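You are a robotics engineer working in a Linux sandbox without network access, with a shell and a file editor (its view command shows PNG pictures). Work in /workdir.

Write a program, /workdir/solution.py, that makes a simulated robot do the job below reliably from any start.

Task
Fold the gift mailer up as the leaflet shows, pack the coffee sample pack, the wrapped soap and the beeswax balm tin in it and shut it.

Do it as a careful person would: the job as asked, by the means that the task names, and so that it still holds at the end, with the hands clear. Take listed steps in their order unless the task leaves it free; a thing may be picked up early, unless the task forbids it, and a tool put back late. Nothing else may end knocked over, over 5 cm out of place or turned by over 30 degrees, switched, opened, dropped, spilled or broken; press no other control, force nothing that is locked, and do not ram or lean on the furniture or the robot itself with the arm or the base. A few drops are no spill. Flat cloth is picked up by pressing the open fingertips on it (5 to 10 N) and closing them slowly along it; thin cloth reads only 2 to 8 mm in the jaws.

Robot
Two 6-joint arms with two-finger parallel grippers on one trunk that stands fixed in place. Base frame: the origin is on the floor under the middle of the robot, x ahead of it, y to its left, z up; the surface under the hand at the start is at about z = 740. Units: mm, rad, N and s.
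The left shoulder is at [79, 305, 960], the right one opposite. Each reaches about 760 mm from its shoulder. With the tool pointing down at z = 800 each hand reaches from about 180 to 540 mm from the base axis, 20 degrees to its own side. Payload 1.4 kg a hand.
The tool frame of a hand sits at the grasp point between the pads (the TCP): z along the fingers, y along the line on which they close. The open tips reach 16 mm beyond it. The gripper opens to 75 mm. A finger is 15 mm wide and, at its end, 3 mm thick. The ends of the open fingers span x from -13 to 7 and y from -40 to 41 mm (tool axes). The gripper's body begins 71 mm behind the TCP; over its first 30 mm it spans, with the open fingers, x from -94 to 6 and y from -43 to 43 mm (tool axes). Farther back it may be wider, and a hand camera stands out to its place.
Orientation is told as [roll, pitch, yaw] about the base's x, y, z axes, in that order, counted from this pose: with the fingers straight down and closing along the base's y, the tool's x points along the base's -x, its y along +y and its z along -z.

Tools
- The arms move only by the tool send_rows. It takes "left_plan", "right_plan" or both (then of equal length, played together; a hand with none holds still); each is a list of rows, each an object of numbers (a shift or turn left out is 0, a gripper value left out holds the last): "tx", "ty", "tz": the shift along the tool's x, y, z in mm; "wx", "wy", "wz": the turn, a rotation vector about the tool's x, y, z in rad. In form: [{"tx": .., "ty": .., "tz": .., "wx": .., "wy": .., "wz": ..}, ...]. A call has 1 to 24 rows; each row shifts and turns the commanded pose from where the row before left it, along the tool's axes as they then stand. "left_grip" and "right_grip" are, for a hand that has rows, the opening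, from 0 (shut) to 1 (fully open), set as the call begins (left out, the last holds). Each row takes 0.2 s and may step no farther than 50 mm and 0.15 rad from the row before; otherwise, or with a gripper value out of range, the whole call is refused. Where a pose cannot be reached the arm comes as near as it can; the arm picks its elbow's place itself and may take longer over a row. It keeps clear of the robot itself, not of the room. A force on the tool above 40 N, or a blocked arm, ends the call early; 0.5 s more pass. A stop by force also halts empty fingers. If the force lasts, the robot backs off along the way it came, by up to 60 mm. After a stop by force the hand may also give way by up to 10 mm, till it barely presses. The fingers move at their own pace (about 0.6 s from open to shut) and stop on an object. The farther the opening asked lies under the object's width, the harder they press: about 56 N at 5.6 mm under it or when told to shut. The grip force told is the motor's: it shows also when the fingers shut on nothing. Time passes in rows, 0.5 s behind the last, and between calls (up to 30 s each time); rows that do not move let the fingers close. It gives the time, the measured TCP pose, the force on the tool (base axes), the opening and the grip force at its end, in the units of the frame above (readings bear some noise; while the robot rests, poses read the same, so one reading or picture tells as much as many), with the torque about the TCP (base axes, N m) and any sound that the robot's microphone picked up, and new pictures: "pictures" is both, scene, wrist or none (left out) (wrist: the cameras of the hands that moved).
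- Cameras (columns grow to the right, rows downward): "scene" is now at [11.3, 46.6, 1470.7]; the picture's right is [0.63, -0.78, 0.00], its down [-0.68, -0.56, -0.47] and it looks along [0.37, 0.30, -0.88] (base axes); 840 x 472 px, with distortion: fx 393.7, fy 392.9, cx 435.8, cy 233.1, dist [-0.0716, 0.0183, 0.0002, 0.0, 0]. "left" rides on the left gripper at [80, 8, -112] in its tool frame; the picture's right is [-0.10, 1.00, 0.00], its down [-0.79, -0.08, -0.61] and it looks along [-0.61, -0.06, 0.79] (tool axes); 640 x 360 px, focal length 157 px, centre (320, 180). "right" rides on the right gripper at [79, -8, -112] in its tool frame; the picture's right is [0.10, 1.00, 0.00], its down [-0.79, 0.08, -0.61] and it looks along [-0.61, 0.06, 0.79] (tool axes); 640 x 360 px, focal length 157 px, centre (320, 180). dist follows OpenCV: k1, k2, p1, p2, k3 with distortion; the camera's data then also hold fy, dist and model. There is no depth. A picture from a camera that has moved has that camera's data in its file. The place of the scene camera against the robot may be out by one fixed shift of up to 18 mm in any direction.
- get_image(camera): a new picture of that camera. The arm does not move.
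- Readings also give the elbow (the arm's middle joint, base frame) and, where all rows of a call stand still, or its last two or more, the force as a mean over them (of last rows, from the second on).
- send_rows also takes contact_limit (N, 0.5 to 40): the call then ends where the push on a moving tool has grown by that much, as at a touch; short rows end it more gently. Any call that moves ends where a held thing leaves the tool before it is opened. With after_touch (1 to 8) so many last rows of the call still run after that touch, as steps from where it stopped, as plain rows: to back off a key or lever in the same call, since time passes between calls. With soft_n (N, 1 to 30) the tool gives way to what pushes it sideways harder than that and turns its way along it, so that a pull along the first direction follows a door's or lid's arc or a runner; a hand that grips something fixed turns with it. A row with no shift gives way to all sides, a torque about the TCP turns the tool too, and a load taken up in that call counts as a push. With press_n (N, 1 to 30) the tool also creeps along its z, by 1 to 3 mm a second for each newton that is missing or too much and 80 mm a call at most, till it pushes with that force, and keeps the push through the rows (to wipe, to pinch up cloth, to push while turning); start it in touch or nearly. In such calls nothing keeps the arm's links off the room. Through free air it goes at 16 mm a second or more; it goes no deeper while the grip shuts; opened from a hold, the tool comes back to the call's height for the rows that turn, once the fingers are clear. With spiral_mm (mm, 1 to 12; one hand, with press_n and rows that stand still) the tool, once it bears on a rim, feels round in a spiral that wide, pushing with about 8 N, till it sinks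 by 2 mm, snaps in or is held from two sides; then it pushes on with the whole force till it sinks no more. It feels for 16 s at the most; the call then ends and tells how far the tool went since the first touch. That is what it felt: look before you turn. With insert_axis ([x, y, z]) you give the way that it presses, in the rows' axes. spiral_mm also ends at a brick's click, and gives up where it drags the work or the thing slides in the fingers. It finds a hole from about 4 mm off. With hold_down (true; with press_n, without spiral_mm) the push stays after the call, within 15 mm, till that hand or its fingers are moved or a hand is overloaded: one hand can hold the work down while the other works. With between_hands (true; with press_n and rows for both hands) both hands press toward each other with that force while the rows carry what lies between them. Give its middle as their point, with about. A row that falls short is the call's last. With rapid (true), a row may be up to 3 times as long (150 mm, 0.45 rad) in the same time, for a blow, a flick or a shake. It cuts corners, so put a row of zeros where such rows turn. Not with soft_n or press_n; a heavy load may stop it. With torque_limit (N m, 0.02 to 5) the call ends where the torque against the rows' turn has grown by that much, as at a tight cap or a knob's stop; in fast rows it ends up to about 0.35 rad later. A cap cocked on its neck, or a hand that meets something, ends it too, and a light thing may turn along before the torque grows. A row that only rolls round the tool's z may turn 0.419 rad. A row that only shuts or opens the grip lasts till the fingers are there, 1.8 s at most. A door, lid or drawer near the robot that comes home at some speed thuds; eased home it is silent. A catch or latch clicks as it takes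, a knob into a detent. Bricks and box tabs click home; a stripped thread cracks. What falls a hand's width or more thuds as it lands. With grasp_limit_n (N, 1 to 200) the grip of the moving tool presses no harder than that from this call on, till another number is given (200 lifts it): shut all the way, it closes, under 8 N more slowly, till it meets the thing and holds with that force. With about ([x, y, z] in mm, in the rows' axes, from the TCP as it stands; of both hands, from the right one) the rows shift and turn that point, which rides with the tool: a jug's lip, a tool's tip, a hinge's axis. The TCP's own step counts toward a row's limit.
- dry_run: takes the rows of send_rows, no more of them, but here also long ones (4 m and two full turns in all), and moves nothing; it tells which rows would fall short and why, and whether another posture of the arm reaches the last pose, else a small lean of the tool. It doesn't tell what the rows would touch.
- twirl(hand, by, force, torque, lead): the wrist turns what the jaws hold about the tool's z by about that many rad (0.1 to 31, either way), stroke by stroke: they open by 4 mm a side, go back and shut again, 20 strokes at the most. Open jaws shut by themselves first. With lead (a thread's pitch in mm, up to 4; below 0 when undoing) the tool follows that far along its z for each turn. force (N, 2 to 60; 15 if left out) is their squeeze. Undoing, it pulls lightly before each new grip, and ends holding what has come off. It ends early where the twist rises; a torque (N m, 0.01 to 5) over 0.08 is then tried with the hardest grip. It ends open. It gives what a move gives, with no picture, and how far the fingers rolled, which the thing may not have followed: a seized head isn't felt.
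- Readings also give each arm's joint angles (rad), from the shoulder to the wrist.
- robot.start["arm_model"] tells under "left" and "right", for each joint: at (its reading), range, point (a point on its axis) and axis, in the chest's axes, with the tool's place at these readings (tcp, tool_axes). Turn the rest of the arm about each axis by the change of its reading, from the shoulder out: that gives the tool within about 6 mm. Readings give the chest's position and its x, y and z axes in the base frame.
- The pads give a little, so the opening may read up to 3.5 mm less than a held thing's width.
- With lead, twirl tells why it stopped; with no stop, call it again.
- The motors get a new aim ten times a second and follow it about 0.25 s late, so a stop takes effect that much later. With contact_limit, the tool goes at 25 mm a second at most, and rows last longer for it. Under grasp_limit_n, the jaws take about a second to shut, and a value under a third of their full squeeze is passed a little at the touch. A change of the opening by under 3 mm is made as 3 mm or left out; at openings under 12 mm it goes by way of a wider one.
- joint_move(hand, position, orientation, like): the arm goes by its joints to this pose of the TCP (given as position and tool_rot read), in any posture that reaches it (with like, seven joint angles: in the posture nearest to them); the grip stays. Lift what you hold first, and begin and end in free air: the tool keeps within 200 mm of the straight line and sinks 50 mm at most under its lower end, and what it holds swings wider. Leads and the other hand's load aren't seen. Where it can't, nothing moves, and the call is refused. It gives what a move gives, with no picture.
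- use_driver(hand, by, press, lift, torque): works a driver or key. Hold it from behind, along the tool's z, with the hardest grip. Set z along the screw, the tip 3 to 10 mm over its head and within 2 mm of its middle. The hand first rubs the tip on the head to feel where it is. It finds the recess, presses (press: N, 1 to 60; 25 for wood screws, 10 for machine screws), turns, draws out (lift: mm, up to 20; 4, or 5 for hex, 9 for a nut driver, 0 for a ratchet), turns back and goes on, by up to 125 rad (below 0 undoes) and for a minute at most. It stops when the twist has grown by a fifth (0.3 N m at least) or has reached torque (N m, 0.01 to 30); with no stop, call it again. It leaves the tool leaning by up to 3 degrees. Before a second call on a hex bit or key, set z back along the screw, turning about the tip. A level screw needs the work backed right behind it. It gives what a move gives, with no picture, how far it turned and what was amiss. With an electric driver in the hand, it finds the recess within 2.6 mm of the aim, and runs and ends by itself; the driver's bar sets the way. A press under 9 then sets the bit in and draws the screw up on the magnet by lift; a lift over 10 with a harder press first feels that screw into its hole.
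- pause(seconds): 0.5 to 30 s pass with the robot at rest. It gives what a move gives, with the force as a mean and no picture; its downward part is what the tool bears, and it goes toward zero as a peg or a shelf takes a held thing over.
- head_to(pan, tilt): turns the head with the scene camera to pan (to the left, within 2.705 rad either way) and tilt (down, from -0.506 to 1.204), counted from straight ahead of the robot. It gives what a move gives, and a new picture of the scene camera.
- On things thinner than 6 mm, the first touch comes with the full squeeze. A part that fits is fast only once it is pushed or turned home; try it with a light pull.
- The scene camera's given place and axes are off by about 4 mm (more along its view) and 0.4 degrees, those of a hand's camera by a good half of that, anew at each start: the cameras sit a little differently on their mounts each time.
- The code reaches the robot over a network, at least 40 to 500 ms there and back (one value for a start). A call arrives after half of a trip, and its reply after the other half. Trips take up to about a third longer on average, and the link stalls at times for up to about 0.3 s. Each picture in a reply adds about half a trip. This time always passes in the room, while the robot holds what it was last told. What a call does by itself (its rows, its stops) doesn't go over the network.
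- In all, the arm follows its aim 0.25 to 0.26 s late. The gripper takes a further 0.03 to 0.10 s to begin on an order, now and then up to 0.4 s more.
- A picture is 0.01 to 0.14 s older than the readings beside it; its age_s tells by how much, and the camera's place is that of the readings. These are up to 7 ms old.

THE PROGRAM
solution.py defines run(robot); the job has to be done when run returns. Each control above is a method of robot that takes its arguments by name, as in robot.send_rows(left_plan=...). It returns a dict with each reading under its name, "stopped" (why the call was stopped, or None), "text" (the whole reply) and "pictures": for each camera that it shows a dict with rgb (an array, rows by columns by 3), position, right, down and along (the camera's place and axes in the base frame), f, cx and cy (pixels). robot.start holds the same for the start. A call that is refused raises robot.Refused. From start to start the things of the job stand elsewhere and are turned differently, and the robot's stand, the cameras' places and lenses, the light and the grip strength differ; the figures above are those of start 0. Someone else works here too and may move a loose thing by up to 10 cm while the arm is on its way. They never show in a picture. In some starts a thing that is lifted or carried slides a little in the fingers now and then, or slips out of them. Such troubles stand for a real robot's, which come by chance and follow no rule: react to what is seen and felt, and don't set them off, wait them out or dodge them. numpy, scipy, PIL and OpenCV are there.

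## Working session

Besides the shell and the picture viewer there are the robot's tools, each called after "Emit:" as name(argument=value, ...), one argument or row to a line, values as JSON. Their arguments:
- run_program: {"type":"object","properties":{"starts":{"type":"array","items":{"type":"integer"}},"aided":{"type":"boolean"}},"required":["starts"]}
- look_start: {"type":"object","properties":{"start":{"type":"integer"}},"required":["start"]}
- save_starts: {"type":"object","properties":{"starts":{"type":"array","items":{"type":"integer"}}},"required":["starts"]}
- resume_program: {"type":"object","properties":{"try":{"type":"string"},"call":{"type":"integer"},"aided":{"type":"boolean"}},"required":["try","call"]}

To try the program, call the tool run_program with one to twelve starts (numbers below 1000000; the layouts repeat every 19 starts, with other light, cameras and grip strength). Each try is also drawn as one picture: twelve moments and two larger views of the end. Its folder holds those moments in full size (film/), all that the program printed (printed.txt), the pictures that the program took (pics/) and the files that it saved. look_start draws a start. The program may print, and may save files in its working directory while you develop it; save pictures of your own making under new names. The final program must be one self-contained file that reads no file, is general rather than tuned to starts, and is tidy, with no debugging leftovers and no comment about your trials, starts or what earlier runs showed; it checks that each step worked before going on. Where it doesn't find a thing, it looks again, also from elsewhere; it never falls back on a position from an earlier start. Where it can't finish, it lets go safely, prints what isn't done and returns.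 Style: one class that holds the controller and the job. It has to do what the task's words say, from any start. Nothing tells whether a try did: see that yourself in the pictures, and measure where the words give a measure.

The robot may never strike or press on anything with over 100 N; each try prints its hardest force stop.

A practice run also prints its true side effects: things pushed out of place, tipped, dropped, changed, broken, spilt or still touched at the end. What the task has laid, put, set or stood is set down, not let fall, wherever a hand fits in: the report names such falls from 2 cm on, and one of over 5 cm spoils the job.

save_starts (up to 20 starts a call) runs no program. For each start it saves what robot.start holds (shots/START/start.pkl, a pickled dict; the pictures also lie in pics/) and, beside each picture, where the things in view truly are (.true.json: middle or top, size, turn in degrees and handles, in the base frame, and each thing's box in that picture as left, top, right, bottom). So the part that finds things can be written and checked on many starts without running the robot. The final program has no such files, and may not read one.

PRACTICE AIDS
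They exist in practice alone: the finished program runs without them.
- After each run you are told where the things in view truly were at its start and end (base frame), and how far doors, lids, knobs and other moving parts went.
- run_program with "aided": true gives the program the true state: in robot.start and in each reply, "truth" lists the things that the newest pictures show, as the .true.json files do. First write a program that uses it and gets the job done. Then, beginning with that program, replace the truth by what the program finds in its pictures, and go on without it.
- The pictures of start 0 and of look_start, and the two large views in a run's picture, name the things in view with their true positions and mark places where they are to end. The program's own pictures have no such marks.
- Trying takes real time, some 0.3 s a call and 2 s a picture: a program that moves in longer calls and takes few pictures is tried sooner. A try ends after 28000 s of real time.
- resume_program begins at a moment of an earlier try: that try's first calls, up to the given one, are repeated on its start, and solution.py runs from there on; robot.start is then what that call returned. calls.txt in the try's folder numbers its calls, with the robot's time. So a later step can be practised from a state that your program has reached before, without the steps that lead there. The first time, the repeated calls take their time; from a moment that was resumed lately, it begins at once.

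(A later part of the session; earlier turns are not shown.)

```bash
cd /workdir && cat x/pack.py x/close.py
```

```text
def shift(j,goal,s=1):
    h,o=hands(s);take_lid(j,s);b0=j.box.copy();path=[];P,R=lid_way(s,91)
    for f in np.linspace(0,1,6):
        j.box=b0+f*(np.array(goal)-b0);path.append(j.solve(o,P+[0,0,4],R))
    j.play({o:path},step=25);j.steer(o,P,R);drop_lid(j,s);homes(j);j.pic();j.cheat()
def room(j,h,P,R):
    try: q=MailerJob.solve(j,h,P,R)
    except Unfinished: return -1
    return min(j.platform_gap(h,q)-15,j.inverse(h,*j.forward(h,q)[:2])[1])
def pack(j,name,width,along,slot,lean_in,h='right',lean=36,N=20,up=2):
    t=j.T()[name];p=j.to_box(t['centre']);b=t['yaw']+along-j.box[2];P=vec(p[0],p[1],15)
    att=lambda b:attitude(b,lean*np.cos(rad(b)),lean*np.sin(rad(b)))
    R=att(max(b+np.arange(0,360,15 if along==999 else 180),key=lambda b:min(room(j,h,P+[0,0,z],att(b)) for z in(0,110))))
    j.move(h,(P+[0,0,110],R),grip=min(75,width+22));j.pic(h,'pick');j.steer(h,P+[0,0,25],R,step=20);j.steer(h,P,R,step=10)
    j.move(h,(P-[0,0,8],R),(P-[0,0,8],R,(0,0,-4)),step=6);z=j.tip(h)[2];print('touch',j.tip(h)-P,z);P[2]=z+up;j.move(h,(P+[0,0,3],R));j.steer(h,P,R,within=1)
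    w=j.grip(h,0,N);j.wait(.6);print(name,j.reading[h+'_opening'],j.reading[h+'_grip_force']);w=j.reading[h+'_opening']
    R2=A(1,lean_in,lean);Q=vec(*slot,7+up+(up>2)*3+width/2*np.sin(rad(abs(lean_in))))
    j.move(h,(P+[0,0,20],R),step=10);j.pic(h,'up');j.move(h,(P+[0,0,75],R),step=20);R3=A(1,lean_in,46);j.move(h,(Q+[0,-60,75],R3),step=25);j.pic(h,'over');j.steer(h,Q+[0,-6,62],R3,step=15);j.move(h,(Q+[0,-2,25],A(1,lean_in,40)),step=15)
    j.steer(h,Q+[0,0,2],R2,step=10,most=1.5);j.grip(h,w+7);j.pic(h,'set')
    j.move(h,(Q+[0,-6,25],R2),(Q+[0,-25,65],R3),(Q+[0,-80,120],R3),step=15);homes(j);j.pic();j.cheat()
    print(j.tstr(),*[(n[:5],j.to_box(t['centre']).round(),t['yaw']-round(j.box[2]),t['tilt']) for n,t in j.T().items() if n.split()[-1] in('pack','soap','tin')])
def spring(j,h,P):
    _,_,pts,ax=j.forward(h,j.joints(h));L=np.cross(ax,j.to_world(P)-pts)@yawed(j.box[2])
    return np.linalg.inv(L.T@(L/STIFFNESS[:,None])/1000)
def fold(j,h,way,angles,axis,hold=None,pad=0,most=3.5,extra=None,share=1,cam=None,**k):
    o=[x for x in HANDS if x!=h][0];extra=np.zeros(3) if extra is None else extra;last=angles[0]
    for a in angles:
        P,R,F=way(a);extra=rotation(axis,rad(a-last))@extra;last=a
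        p={h:[j.solve(h,P,R,F+extra,pad=pad)]}
        if hold: p[o]=[j.solve(o,hold[0],hold[1],hold[2]-share*(F+extra)*(1,1,0))]
        for _ in range(3):
            if j.play(p,step=12,**k): break
        e=P-j.tip(h,pad);j.pic(cam or h);print(a,'err',e,'F',F+extra,'hold',j.tip(o)-hold[0] if hold else '',' '.join(t for t in j.tstr().split() if t[0] not in'rl' or t[:2] in('l=',) or t[:3] in('rlw','llw')))
        extra=extra+.8*spring(j,h,P)@e;extra*=min(1,most/np.linalg.norm(extra))
    return extra
def tuck_way(s,t,lid=0,r=30,x=40,back=0,lean=48,bw=90):
    Ra,sh=panel_frames({'back wall':bw,'lid':lid,'tuck flap':t})['tuck flap']
    R=rotation(vec(1,0,0),rad(bw+lid+t-90))@attitude(90+90*s,-s*lean,0)
    return Ra@vec(-s*x,196.8+r,1.35)+sh-R[:,2]*back,R
def take_tuck(j,s,N=6):
    h,o=hands(s);t=j.angles['tuck flap'];l=j.angles['lid']+j.angles['back wall']-90
    j.move(o,tuck_way(s,t,l,back=90),grip=50,step=30);j.steer(o,*tuck_way(s,t,l,r=24),step=20)
    j.grip(o,0);j.wait(.5);P,R=tuck_way(s,t,0,r=24)
    j.steer(o,P,R,vec(0,0,-N),step=8,within=3);j.pic(o);print(j.tstr(),j.reading[o+'_opening']);j.cheat()
    return P,R,vec(0,0,-N)
def drop_tuck(j,s,hold):
    h,o=hands(s);P,R,_=hold
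    j.move(o,(P,R));j.grip(o,40);j.move(o,(P-R[:,2]*90,R))
def wing(j,s,hold,top=150,z=98,r=31,lean=60):
    h,o=hands(s)
    def W(w,g=4,F=None,r=r):
        c,n=np.cos(rad(w)),np.sin(rad(w));F=1.5+w/90 if F is None else F
        return vec(s*(77.5+r*c+g*n),48-r*n+g*c,z),yawed(-s*np.clip(w-110,0,40)/2)@attitude(90-90*s,s*(lean+np.clip(w-100,0,40)*.3),0),F*vec(-s*n,-c,0)
    P,R,_=W(0,20)
    j.move(h,(P-R[:,2]*70,R),(P,R),grip=0,step=30);j.steer(h,W(0,14)[0],R)
    fold(j,h,W,[8,20,35,50,65,80,95,110,125,138,top,top],vec(0,0,-s),hold);j.wait(4)
    j.move(h,W(125,F=1.5),W(100,F=.3),W(85,8,0),W(85,20,0),step=15)
    j.move(hands(s)[1],hold);j.move(h,(W(85,20)[0]-R[:,2]*60,R),step=30);j.pic(h);print(j.tstr())
def on(panel,ang,x,y,g=0):
    Ra,sh=panel_frames(dict({'back wall':90},**ang))[panel];return Ra@vec(x,y,-g)+sh,Ra[:,2]
def duet(j,steps,most=3,extra=None,cam='right',reps=3,within=3.5,hold=None,**k):
    """steps: list of {hand:(P,R,F)}"""
    extra=extra or {h:np.zeros(3) for h in HANDS}
    for st in steps:
      for rep in range(reps):
        p={h:[j.solve(h,P,R,F+extra[h])] for h,(P,R,F) in st.items()};worst=0
        if hold: p[hold[0]]=[j.solve(hold[0],hold[1],hold[2],hold[3]-sum(F+extra[h] for h,(P,R,F) in st.items())*(1,1,0))]
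        for _ in range(3):
            if j.play(p,step=12,**k): break
        j.pic(cam);out=[]
        for h,(P,R,F) in st.items():
            e=P-j.tip(h);worst=max(worst,np.linalg.norm(e));out+=[h[0],e,F+extra[h]];extra[h]=extra[h]+.7*spring(j,h,P)@e;extra[h]*=min(1,most/max(1e-6,np.linalg.norm(extra[h])))
        print(*out,' '.join(t for t in j.tstr().split() if t[0] not in'rl' or t[:2] in('l=',) or t[:3] in('rlw','llw')))
        if worst<within: break
    return extra
def corner(l,t,phi,w,N=0,M=0,up=0,slack=0,x=0,lean=42):
    """middle between the tips when both touch the corner"""
    T=rotation(vec(1,0,0),rad(phi));C,nl=on('lid',{'lid':l},x,196.8+1.35);nt=rotation(vec(1,0,0),rad(t))@nl
    rho=(w-slack)*np.cos(rad(l-phi))/np.sin(rad(t)) if t>90 else (w-slack)*np.cos(rad(l-phi))
    front=C+rho*np.cross(nt,vec(1,0,0))
    return front+T@vec(0,w/2,2+up),T@attitude(0,lean,0),N*nt+M*nl
def crease_tuck(j,hold,top=118,w=36):
    W=lambda t,up=0,F=None:corner(2,t,4,w,min(1.5+(t-25)/10,2.9+t/45) if F is None else F,up=up,slack=5 if t<100 else 2,x=25)
    P,R,_=W(22);P=P+(0,16,4);j.move('right',(P+[80,0,5],R),(P,R),grip=w,step=25);j.steer('right',P-(0,6,0),R)
    duet(j,[{'right':W(t)} for t in(30,40,50,60,70,80,90,100,110,top,top)],hold=('left',*hold),within=2.5);j.wait(3)
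    j.move('right',W(95,F=2.5),W(70,F=.3),W(58,8,0),step=15);j.move('left',hold)
    P,R,_=W(58,14);j.move('right',(P,R),(P+[90,0,20],R),step=30);j.pic('right');print(j.tstr())
def follow(j,h,way,knots,pad=0.,lead=7,boost=3.,most=2.,within=2.,hold=None,cam=None,**k):
    S=np.concatenate([np.linspace(a,b,30) for a,b in zip(knots,knots[1:])]);W=[way(*s) for s in S];P=np.array([w[0] for w in W])
    run=np.r_[0,np.cumsum(np.linalg.norm(np.diff(P,axis=0),axis=1))];pt=lambda d:np.array([np.interp(d,run,c) for c in P.T])
    at=0;push=0;side=np.zeros(3);stall=0
    for it in range(int(run[-1]/lead*3)+6):
        goal=min(at+lead,run[-1]);p,R,F=way(*[np.interp(goal,run,c) for c in S.T]);D=pt(goal)-pt(goal-3);D/=np.linalg.norm(D)
        F=F+push*D+side;pl={h:[j.solve(h,p,R,F,pad=pad)]}
        if hold: pl[hold[0]]=[j.solve(hold[0],hold[1],hold[2],hold[3]-.5*F*(1,1,0))]
        for _ in range(3):
            if j.play(pl,step=12,**k): break
        tip=j.tip(h,pad);e=p-tip;short=e@D;now=goal-short;e=e-short*D
        j.pic(cam or h);print(f'{goal:.0f}/{run[-1]:.0f} short {short:.1f} e',e,f'push {push:.1f}',side,' '.join(t for t in j.tstr().split() if t[0] not in'rl' or t[:2] in('l=',)))
        if now>run[-1]-within: return True
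        stall=stall+1 if push>=boost and now<at+1 else 0
        if stall>1: break
        push=np.clip(push+.15*short,-1,boost);side=side+.5*spring(j,h,p)@e;side*=min(1,most/np.linalg.norm(side));at=max(now,0)
    return False
def straddle(l,t,phi,Mt,Ml,w=31):
    rho=w*np.cos(rad(l-phi))/np.sin(rad(t));a=w*np.sin(rad(l-phi))-rho*np.cos(rad(t));N=Mt/rho
    return corner(l,t,phi,w,N,max(0,(Ml-N*(rho+95*np.cos(rad(t))))/(95-a)))
def shut(j,w=31):
    j.cheat();t=j.angles['tuck flap']
    P,R=vec(-85,-5,56),A(-1,30,22)
    j.move('left',(P+[-50,-30,120],R),(P+[0,0,25],R),grip=0,step=30);j.steer('left',P+[0,0,8],R)
    j.move('left',(P,R,(0,0,-3)),(P,R,(2,0,-14)),step=8);hold=('left',P,R,vec(2,0,-14));j.pic('left');print(j.tip('left'),j.tstr());j.hold=hold
    P,R,_=corner(0,t,4,40,up=12,slack=8);j.steer('right',P,R,grip=40)
    follow(j,'right',lambda t,N:corner(0,t,4,40,N,0,slack=8),[(66,0),(80,1),(95,2.8),(111,4.3)],hold=hold);j.grip('right',w)
    j.check('ready');shut2(j)
def shut2(j,w=31):
    hold=j.hold
    follow(j,'right',straddle,[(1,112,4,150,20),(15,112,8,150,60),(45,112,25,150,110),(67,110,40,145,145)],hold=hold)
    j.check('in');print('rear tip',j.tip('right',-w/2))
    def rear(l,phi,F):
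        P,n=on('lid',{'lid':l},0,101.9+70,3);R=rotation(vec(1,0,0),rad(phi))@attitude(0,42,0);return P,R,F*n
    j.move('right',rear(68,30,2.5),rear(69,15,3),pad=-w/2,step=8);j.pic('right');print(j.tstr())
    follow(j,'right',rear,[(69,15,3),(78,0,5),(90,-8,7)],pad=-w/2,hold=hold,boost=6)
    j.move('right',rear(91,-8,12),pad=-w/2,step=8);j.wait(8);j.pic('right');print(j.tstr())
    P,R,_=rear(90,-8,0);j.move('right',(P,R),(P+[0,0,20],R),(P+[60,0,90],R),pad=-w/2,step=12);j.pic('right');print(j.tstr())
    _,P,R,_=hold;j.move('left',(P,R),(P+[0,0,20],R),(P+[-50,-30,120],R),step=15)
    homes(j);j.wait(10);j.pic();print(j.tstr())
```

```bash
cd /workdir && ls src old old/* && cat src/dev.py mk.py dry.py g.sh off.py tk.py t8.py t11.py mont.py show.py
```

```text
old/dry.py
old/mk.py

old:
dry.py
mk.py
src
x

old/src:
a_head.py
b_motion.py
dev.py

old/x:
a.py
b.py
c.py
close.py
common.py
d.py
drag.py
e.py
f.py
g.py
pack.py
rock.py
s.py
sides.py

src:
a_head.py
b_kin.py
c_sight.py
dev.py

import pickle, base64
np.set_printoptions(precision=1, suppress=True, linewidth=200)
OFF17={'left':np.radians([.43,-1.3,1.55,-1.1,1.88,1.2]),'right':np.radians([-.18,.16,.74,-.93,.42,1.48])}
class Counter:
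    def __init__(s,r,n=0): s.r=r;s.n=n;s.start=r.start;s.Refused=r.Refused;s.truth=r.start.get('truth',[]);s.log=[]
    def __getattr__(s,k):
        f=getattr(s.r,k)
        def g(**kw):
            d=f(**kw);s.n+=1;s.truth=d.get('truth',s.truth)
            x=[l for l in d['text'].split('\n') if not l.startswith(('t:','left_','right_','chest','head','stops so far')) and 'joints allow' not in l and 'picture' not in l and 'camera' not in l]
            if x and k!='get_image': print('!!',x)
            return d
        return g
def short(n): return ''.join(w[0] for w in n.split())
class Dev(MailerJob):
    quiet=False;clicks=0
    def T(s): return {t['name'].replace('gift mailer ',''):t for t in s.robot.truth}
    def tstr(s):
        T=s.T();m=T.get('gift mailer')
        return (f"box {m['centre'][0]:.0f},{m['centre'][1]:.0f},{m['yaw']:.0f}"+(f" tilt {m['tilt']}" if m['tilt'] else '')+' ' if m else '')+' '.join(f"{short(n)}={T[n]['now']:.0f}" for n in PANELS if n in T and abs(T[n]['now'])>=1.5)
    def cheat(s):
        T=s.T();PV={n:PANELS[n][1] for n in('front wall','back wall','left outer wall','right outer wall') if n in T}
        A=np.array([(0,0)]+list(PV.values()),float);B=np.array([T['gift mailer']['centre'][:2]]+[T[n]['pivot'][:2] for n in PV],float)
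        a=A-A.mean(0);c=B-B.mean(0)
        y=np.degrees(np.arctan2((a[:,0]*c[:,1]-a[:,1]*c[:,0]).sum(),(a*c).sum())) if len(A)>3 else T['gift mailer']['yaw']
        s.box=np.r_[B.mean(0)-yawed(y)[:2,:2]@A.mean(0),y]
        for n in s.angles:
            if n in T: s.angles[n]=T[n]['now']
    def move(s,hand,*ways,say=False,**kw):
        try:
            MailerJob.move(s,hand,*ways,**kw)
        finally:
            if say and not s.quiet: print(f"{s.robot.n} {hand[0]} to {np.array(ways[-1][0],float)} at {s.tip(hand,kw.get('pad',0))} F {s.force(hand).round()} op {s.reading[hand+'_opening']:.0f} gap {s.arm_gap(s.aim['left'],s.aim['right']):.0f}",s.tstr())
    def steer(s,hand,*a,**k):
        e=MailerJob.steer(s,hand,*a,**k)
        if not s.quiet: print(' steer',np.array(a[0],float),'err',e)
        return e
    def pic(s,cam='scene',tag=''):
        d=s.robot.get_image(camera=cam);s.robot.log.append((tag,dict(s.reading,**d)));return d
    def check(s,name):
        st={k:v for k,v in s.__dict__.items() if k not in('robot','reading')}
        pickle.dump((s.robot.n,st),open(f'ck_{name}.pkl','wb'));print('checkpoint',name,s.robot.n,s.tstr())
def run(robot):
    if STATE:
        n,st=pickle.loads(base64.b64decode(STATE));j=Dev.__new__(Dev);j.__dict__.update(st);j.robot=Counter(robot,n);j.reading=robot.start
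        for h in HANDS: j.chain[h]['neutral']=j.forward(h,NEUTRAL)
    else: j=Dev(Counter(robot))
    try: main(j)
    except Unfinished as e: print('UNFINISHED',e)
    finally: pickle.dump(j.robot.log,open('log.pkl','wb'))
"""mk.py exp.py [run ckname] -> dev solution.py"""
import sys,glob,base64,pickle
s=''.join(open(f).read() for f in sorted(glob.glob('src/[a-y]_*.py')))+open('src/dev.py').read()
st=''
if len(sys.argv)>2:
    f=glob.glob(f'runs/{sys.argv[2]}*/ck_{sys.argv[3]}.pkl')[0];b=open(f,'rb').read();st=base64.b64encode(b).decode();print(f.split('/')[1],'call',pickle.loads(b)[0])
open('solution.py','w').write(s+f'STATE={st!r}\n'+open('x/common.py').read()+open(sys.argv[1]).read())
"""dry.py [start] : run solution.py's main offline (ideal arms, box stays where the script thinks); reports reach/guard trouble"""
import sys,pickle,numpy as np
G={'__name__':'sol'};exec(open('solution.py').read(),G);globals().update(G)
from scipy.spatial.transform import Rotation
import dv
FREE={};HP={}
def hit(s,h,q):
    q=q+s.offset[h];op=round(s.reading[h+'_opening'])
    if op not in HP: HP[op]=dv.handpts(op)
    P,l=HP[op];t,R,_,_=s.forward(h,q);m=SPHERES[:,0]<5
    W=s.to_box(np.r_[t+P[l>0]@R.T,s.spheres(h,q)[m]]);r=np.r_[np.zeros((l>0).sum()),SPHERES[m,4]];lab=np.r_[l[l>0],[4]*m.sum()];best=(99,'')
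    if np.linalg.norm(W[0])>420: return best
    for n,(Rr,t) in panel_frames(s.angles).items():
        tall=n.endswith(('lid','wing','flap'))
        side=n.endswith(('outer wall','top','inner wall'))
        if n=='base' or side and s.angles[n.split()[0]+' outer wall']<80 or n in IGN: continue
        k=(lab>=(2 if n.endswith('ear') else 1));Q=(W[k]-t)@Rr;near=np.abs(Q[:,2])-r[k]<15
        if not near.any(): continue
        d=np.hypot(dv.polydist(Q[near,:2],PANELS[n][3]),Q[near,2]-1.35)-r[k][near]-1.35;i=d.argmin()
        if d[i]<best[0]: best=(round(d[i]),n+':'+'tip finger body cam arm'.split()[lab[k][near][i]])
    return best
class Fake(Dev):
    quiet=True
    def cheat(s): pass
    def tstr(s): return ''
    def T(s): return {n:dict(centre=c,yaw=-81,tilt=0) for n,c in (('coffee sample pack',(437,-128,756)),('wrapped soap',(351,-141,756)),('beeswax balm tin',(279,-152,756)))}
    def pic(s,*a,**k): pass
    def check(s,n): print('--',n)
    def wait(s,t): s.clicks+=1
    def grip(s,h,w,limit=200): s.reading[h+'_opening']=w or 42*(limit<20);return w
    def steer(s,h,p,R,f=(0,0,0),pad=0.,within=0,most=0,tries=0,**k): s.move(h,(p,R,f),pad=pad,**k);return np.zeros(3)
    def tip(s,h,pad=0.):
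        t,R,_,_=s.forward(h,FREE.get(s.aim[h].tobytes(),s.aim[h])+s.offset[h]);return s.to_box(t+R@vec(0,pad,TIP))
    def joints(s,h): return s.aim[h] if 'aim' in s.__dict__ else MailerJob.joints(s,h)
    def solve(s,hand,p,R,force=(0,0,0),pad=0.):
        try:
            q=MailerJob.solve(s,hand,p,R,force,pad);FREE[q.tobytes()]=MailerJob.solve(s,hand,p,R,(0,0,0),pad);return q
        except Unfinished:
            R2=yawed(s.box[2])@R;q,m=s.inverse(hand,s.to_world(p)-R2@vec(0,pad,TIP),R2);print('REACH',hand,np.array(p,float),round(m),np.degrees(q).round());return q
    def play(s,paths,step=40,grips=None,**o):
        g=p=999;c=(99,'');fr=lambda q:FREE.get(q.tobytes(),q)
        for h,w in (grips or {}).items(): s.reading[h+'_opening']=w
        for i in range(max(map(len,paths.values()))):
            goal={h:(paths[h][min(i,len(paths[h])-1)] if h in paths else s.aim[h]) for h in HANDS}
            for f in np.linspace(0,1,6):
                q={h:s.aim[h]+f*(goal[h]-s.aim[h]) for h in HANDS};g=min(g,s.arm_gap(q['left'],q['right']));p=min(p,*[s.platform_gap(h,q[h]) for h in paths])
            for h in paths:
                a,b=fr(s.aim[h]),fr(goal[h]);c=min(c,*[hit(s,h,a+f*(b-a))+(i,round(f,1)) for f in np.linspace(0,1,2+int(np.abs(b-a).max()/.05))])
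            s.aim=goal
        for h,w in (grips or {}).items(): s.reading[h+'_opening']=w or 50*(o.get('grasp_limit_n',200)<20)
        if c[0]<CLEAR: print('HIT',list(paths),[s.to_box(s.forward(h,fr(s.aim[h])+s.offset[h])[0]).round() for h in paths],c)
        if g<8 or p<15: print('GUARD',list(paths),[s.tip(h) for h in paths],'arm',round(g),'platform',round(p))
        return True
import os;IGN=os.environ.get('IGN','').split(',');CLEAR=float(os.environ.get('CLEAR',1))
class R: start=pickle.load(open('shots/17/start.pkl','rb'));n=0
j=Fake(R())
if STATE: j.__dict__.update({k:v for k,v in pickle.loads(base64.b64decode(STATE))[1].items() if k!='chain'})
if len(sys.argv)>1: j.box=np.array(eval(sys.argv[1]),float)
import builtins;pr=builtins.print
G['print']=lambda *a,**k:None
main(j)
cat x/sides.py x/pack.py x/close.py > x/g.py; printf "def main(j):\n    $1\n" >> x/g.py
python mk.py x/g.py $2 $3; python dry.py | grep -v "${4:-zzz}"
"""offline MailerJob"""
import glob,pickle
_s=''.join(open(f).read() for f in sorted(glob.glob('/workdir/src/[a-y]_*.py')))
exec(_s)
np.set_printoptions(precision=1,suppress=True,linewidth=200)
class FakeRobot:
    def __init__(s,n=17): s.start=pickle.load(open(f'/workdir/shots/{n}/start.pkl','rb'))
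def job(n=17): return MailerJob(FakeRobot(n))
"""tracker test helpers"""
from off import *
import time
from mont import mont
OFF17={'left':[.43,-1.3,1.55,-1.1,1.88,1.2],'right':[-.18,.16,.74,-.93,.42,1.48]}
def short(n): return ''.join(w[0] for w in n.split())
def truth(d,ang):
    T={t['name'].replace('gift mailer ',''):t for t in d.get('truth',[])}
    for n in CREASES:
        if n in T: ang[n]=T[n]['now']
    if 'gift mailer' not in T: return None
    PV={n:PANELS[n][1] for n in('front wall','back wall','left outer wall','right outer wall') if n in T}
    A=np.array([(0,0)]+list(PV.values()),float);B=np.array([T['gift mailer']['centre'][:2]]+[T[n]['pivot'][:2] for n in PV],float)
    a=A-A.mean(0);c=B-B.mean(0)
    y=np.degrees(np.arctan2((a[:,0]*c[:,1]-a[:,1]*c[:,0]).sum(),(a*c).sum())) if len(A)>3 else T['gift mailer']['yaw']
    return np.r_[B.mean(0)-turned(UP,y)[:2,:2]@A.mean(0),y,T['gift mailer']['tilt']]
def draw(j,shot,k=2,crop=True):
    cam=j.corrected(shot);e=j.edges(cam);im=cv2.resize(shot['rgb'][...,::-1],None,fx=k,fy=k,interpolation=cv2.INTER_CUBIC)
    if len(e['weight']):
        ev=j.evidence(cam,e,np.arange(-1.5,1.6,.5)).max(1)
        for p,v in zip(e['pixels'],ev): cv2.circle(im,np.int32(np.round(((p+.5)*k-.5)*8)),8,(0,255,0) if v>.3 else (0,0,255),-1,cv2.LINE_AA,3)
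    for c in cv2.findContours(cv2.resize(shot['hidden'],None,fx=k,fy=k),1,2)[0]: cv2.polylines(im,[c],True,(255,200,0),1)
    if crop and shot['name']=='scene':
        c=(project(cam,j.to_world((0,40,30)))[0]*k).astype(int);c=np.clip(c,(160*k,90*k),(im.shape[1]-160*k,im.shape[0]-90*k))
        im=cv2.resize(im[c[1]-90*k:c[1]+90*k,c[0]-160*k:c[0]+160*k],None,fx=2,fy=2)
    return im
def log(r): return pickle.load(open(glob.glob(f'/workdir/runs/{r}*/log.pkl')[0],'rb'))
from tk import *
ims=[]
for r,cam,i in(('004','left',3),('062','right',1),('066','right',2),('066','left',-1),('062','scene',-1),('066','scene',-1)):
    j=job();ang={};L=log(r);n=[k for k,(t,d) in enumerate(L) if cam in d['pictures']][i]
    for t,d in L[::-1]+L[:n+1]: b=truth(d,ang) if r!="004" else vec(367,133,-81)
    j.reading=d if 'left_position' in d else j.reading;j.expect('box',b[:3],[.5,.5,.3])
    for c in ang: j.expect(c,ang[c],1)
    for h in HANDS: j.expect(h,OFF17[h],.7)
    t0=time.time();s=j.shoot=j.develop(cam,d['pictures'][cam]);q=j.fit([s]);print(r,cam,round(q,2),round(time.time()-t0,2),j[cam] - OFF17[cam] if cam in HANDS else j['scene camera'])
    ims.append(draw(j,s))
mont(ims,'v/a.png',2,.6)
from tk import *
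import json
np.set_printoptions(precision=2)
def TT(s): return {t['name']:t for f in glob.glob(f'shots/{s}/pics/*.true.json') for t in json.load(open(f))['things']}
if __name__=='__main__':
  print(sorted(set(n for s in range(19) for n in TT(s) if 'mailer' not in n)))
  for s in range(19):
    j=job(s);T=TT(s);m=T['gift mailer'];j.expect('box',[*m['centre'][:2],m['yaw']],1);o=[]
    sh=j.develop('scene',j.reading['pictures']['scene'])
    def col(P,sh=sh):
        p=project(sh,np.array(P,float))[0];ok=sampled(sh['hidden'],p[None])[0]==0
        return np.median(sampled(sh['tones'],p[None])[0][ok],0) if ok.any() else np.zeros(3)
    G=np.array([(x,y,3) for x in range(-70,71,10) for y in range(-90,230,10)]);g=np.array([(x,y,0) for x in range(-12,13,3) for y in range(-12,13,3)])
    ref=col([(x,y,880) for x in range(90,140,10) for y in range(-150,150,10)]);print(s,'ref',ref,'card',col(j.to_world(G))-ref*(0,1,1),*[f"{n[:4]} {col(g+T[n]['centre']+vec(0,0,8))-ref*(0,1,1)}" for n in('coffee sample pack','wrapped soap','beeswax balm tin') if n in T],end=' ')
    sh=j.develop('left',j.reading['pictures']['left']);r=np.median(sh['tones'][310:350,300:350].reshape(-1,3),0);print('L',r[1:],col(j.to_world(G),sh)[1:]-r[1:])
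import sys,cv2,numpy as np
def mont(files,out,cols,scale=1.0,labels=None):
    ims=[cv2.imread(f) if isinstance(f,str) else f for f in files]
    ims=[cv2.resize(i,None,fx=scale,fy=scale,interpolation=cv2.INTER_AREA if scale<1 else cv2.INTER_CUBIC) for i in ims]
    h=max(i.shape[0] for i in ims);w=max(i.shape[1] for i in ims)
    rows=(len(ims)+cols-1)//cols
    M=np.zeros((rows*h,cols*w,3),np.uint8)
    for k,i in enumerate(ims):
        r,c=divmod(k,cols);M[r*h:r*h+i.shape[0],c*w:c*w+i.shape[1]]=i
        if labels: cv2.putText(M,str(labels[k]),(c*w+5,r*h+20),0,0.6,(0,255,255),2)
    cv2.imwrite(out,M)
import sys,pickle,cv2,numpy as np,glob
from mont import mont
def last(): return sorted(glob.glob('runs/*'))[-1]
def pics(run,cam=None,tags=None,crop=None,scale=1,cols=2,sel=None,out='v/a.png'):
    run=run if '/' in run else glob.glob(f'runs/{run}*')[0]
    L=pickle.load(open(run+'/log.pkl','rb'));ims=[];lab=[]
    for t,d in L:
        for c,p in d['pictures'].items():
            if cam and c not in cam: continue
            if tags and not t.startswith(tuple(tags)): continue
            im=p['rgb'][...,::-1]
            if c!='scene': im=im[::-1,::-1]
            if crop: im=im[crop[1]:crop[3],crop[0]:crop[2]]
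            ims.append(np.ascontiguousarray(im));lab.append(t+' '+c[0])
    if sel: ims=[ims[i] for i in sel];lab=[lab[i] for i in sel]
    mont(ims,out,cols,scale,lab)
```

```bash
cd /workdir && ls shots shots/0 shots/0/pics runs | head -150; cat shots/0/pics/*scene*.true.json | head -80; ls runs/079*; du -sh runs; df -h .
```

```text
runs:
002_start11
003_start17
004_start17
005_start17
006_start17
007_start17
008_start17
009_start17
010_start17
011_start17
012_start17
013_start17
014_start17
014_start5
015_start17
016_start17
017_start17
018_start17
019_start17
020_start17
021_start17
022_start17
023_start17
024_start17
025_start17
026_start17
027_start17
028_start17
029_start17
030_start11
031_start17
032_start17
033_start17
034_start17
035_start17
036_start17
037_start17
038_start17
039_start17
040_start17
041_start17
042_start17
043_start17
044_start17
045_start17
046_start17
047_start17
048_start17
049_start17
050_start17
051_start17
052_start17
053_start17
054_start17
055_start17
056_start17
057_start17
058_start17
059_start17
060_start17
061_start17
062_start17
063_start17
064_start17
065_start17
066_start17
067_start17
068_start17
069_start17
070_start17
071_start17
072_start17
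073_start17
074_start17
075_start17
076_start17
077_start17
078_start17
079_start17

shots:
0
1
10
11
12
13
14
15
16
17
18
2
3
4
5
6
7
8
9

shots/0:
pics
start.pkl

shots/0/pics:
000_left.json
000_left.png
000_left.true.json
000_right.json
000_right.png
000_right.true.json
000_scene.json
000_scene.png
000_scene.true.json
{"time_s": 0.0, "things": [{"name": "gift mailer", "centre": [357.0, 313.0, 741.0], "size": [176.0, 98.0, 3.0], "yaw": 51.0, "tilt": 0, "foot_top_z": [740.0, 743.0], "box": [407, 169, 469, 246]}, {"name": "coffee sample pack", "centre": [448.0, -82.0, 756.0], "size": [45.0, 70.0, 17.0], "yaw": -168.0, "tilt": 0, "foot_top_z": [748.0, 765.0], "box": [605, 262, 647, 298]}, {"name": "gift mailer inside", "top": [354.0, 316.0, 743.0], "size": [132.0, 71.0], "yaw": 51.0}, {"name": "wrapped soap", "centre": [430.0, 3.0, 756.0], "size": [54.0, 36.0, 17.0], "yaw": -168.0, "tilt": 0, "foot_top_z": [748.0, 765.0], "box": [570, 245, 597, 277]}, {"name": "beeswax balm tin", "centre": [414.0, 74.0, 756.0], "size": [40.0, 40.0, 17.0], "yaw": -168.0, "tilt": 0, "foot_top_z": [748.0, 765.0], "box": [537, 236, 559, 257]}, {"name": "gift mailer right back ear", "centre": [367.0, 442.0, 741.0], "handles": [[380.0, 452.0, 741.0]], "moves": "turns", "axis": [0.77, -0.63, 0.0], "pivot": [352.0, 427.0, 741.0], "now": 0.0, "shut_open": [90.0, 0.0], "box": [384, 162, 406, 181]}, {"name": "gift mailer back wall", "centre": [299.0, 361.0, 741.0], "moves": "turns", "axis": [0.63, 0.77, 0.0], "pivot": [319.0, 344.0, 741.0], "now": -0.0, "shut_open": [90.0, 0.0], "box": [384, 177, 421, 249]}, {"name": "gift mailer right outer wall", "centre": [430.0, 402.0, 741.0], "moves": "turns", "axis": [0.77, -0.63, 0.0], "pivot": [413.0, 381.0, 741.0], "now": -0.0, "shut_open": [90.0, 0.0], "box":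 [403, 151, 450, 176]}, {"name": "gift mailer right wall top", "centre": [449.0, 425.0, 741.0], "moves": "turns", "axis": [0.77, -0.63, 0.0], "pivot": [447.0, 422.0, 741.0], "now": -0.0, "shut_open": [90.0, 0.0], "box": [405, 149, 444, 157]}, {"name": "gift mailer right lid wing", "centre": [302.0, 482.0, 741.0], "handles": [[305.0, 502.0, 741.0]], "moves": "turns", "axis": [0.77, -0.63, 0.0], "pivot": [292.0, 466.0, 741.0], "now": 0.0, "shut_open": [90.0, 0.0], "box": [345, 172, 383, 190]}, {"name": "gift mailer lid", "centre": [242.0, 408.0, 741.0], "moves": "turns", "axis": [0.63, 0.77, 0.0], "pivot": [278.0, 378.0, 741.0], "now": -0.0, "shut_open": [90.0, 0.0], "box": [341, 184, 396, 249]}, {"name": "gift mailer right inner wall", "centre": [468.0, 448.0, 741.0], "handles": [[479.0, 462.0, 741.0]], "moves": "turns", "axis": [0.77, -0.63, 0.0], "pivot": [451.0, 428.0, 741.0], "now": 0.0, "shut_open": [90.0, 0.0], "box": [402, 133, 444, 156]}, {"name": "gift mailer right front ear", "centre": [482.0, 348.0, 741.0], "handles": [[489.0, 363.0, 741.0]], "moves": "turns", "axis": [0.77, -0.63, 0.0], "pivot": [470.0, 330.0, 741.0], "now": -0.0, "shut_open": [90.0, 0.0], "box": [448, 152, 472, 170]}, {"name": "gift mailer front wall", "centre": [415.0, 265.0, 741.0], "moves": "turns", "axis": [-0.63, -0.77, 0.0], "pivot": [395.0, 282.0, 741.0], "now": 0.0, "shut_open": [90.0, 0.0], "box": [450, 166, 494, 236]}, {"name": "gift mailer left back ear", "centre": [233.0, 278.0, 741.0], "handles": [[226.0, 264.0, 741.0]], "moves": "turns", "axis": [-0.77, 0.63, 0.0], "pivot": [244.0, 296.0, 741.0], "now": 0.0, "shut_open": [90.0, 0.0], "box": [396, 245, 424, 268]}, {"name": "gift mailer tuck flap", "centre": [188.0, 453.0, 741.0], "handles": [[176.0, 462.0, 741.0]], "moves": "turns",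 "axis": [0.63, 0.77, 0.0], "pivot": [205.0, 438.0, 741.0], "now": -0.0, "shut_open": [90.0, 0.0], "box": [333, 193, 346, 229]}]}calls.txt
ck_in.pkl
ck_ready.pkl
film
film.png
log.pkl
pics
printed.txt
solution.py
1.4G	runs
Filesystem      Size  Used Avail Use% Mounted on
/dev/vda        252G  2.9G   79G   4% /
```

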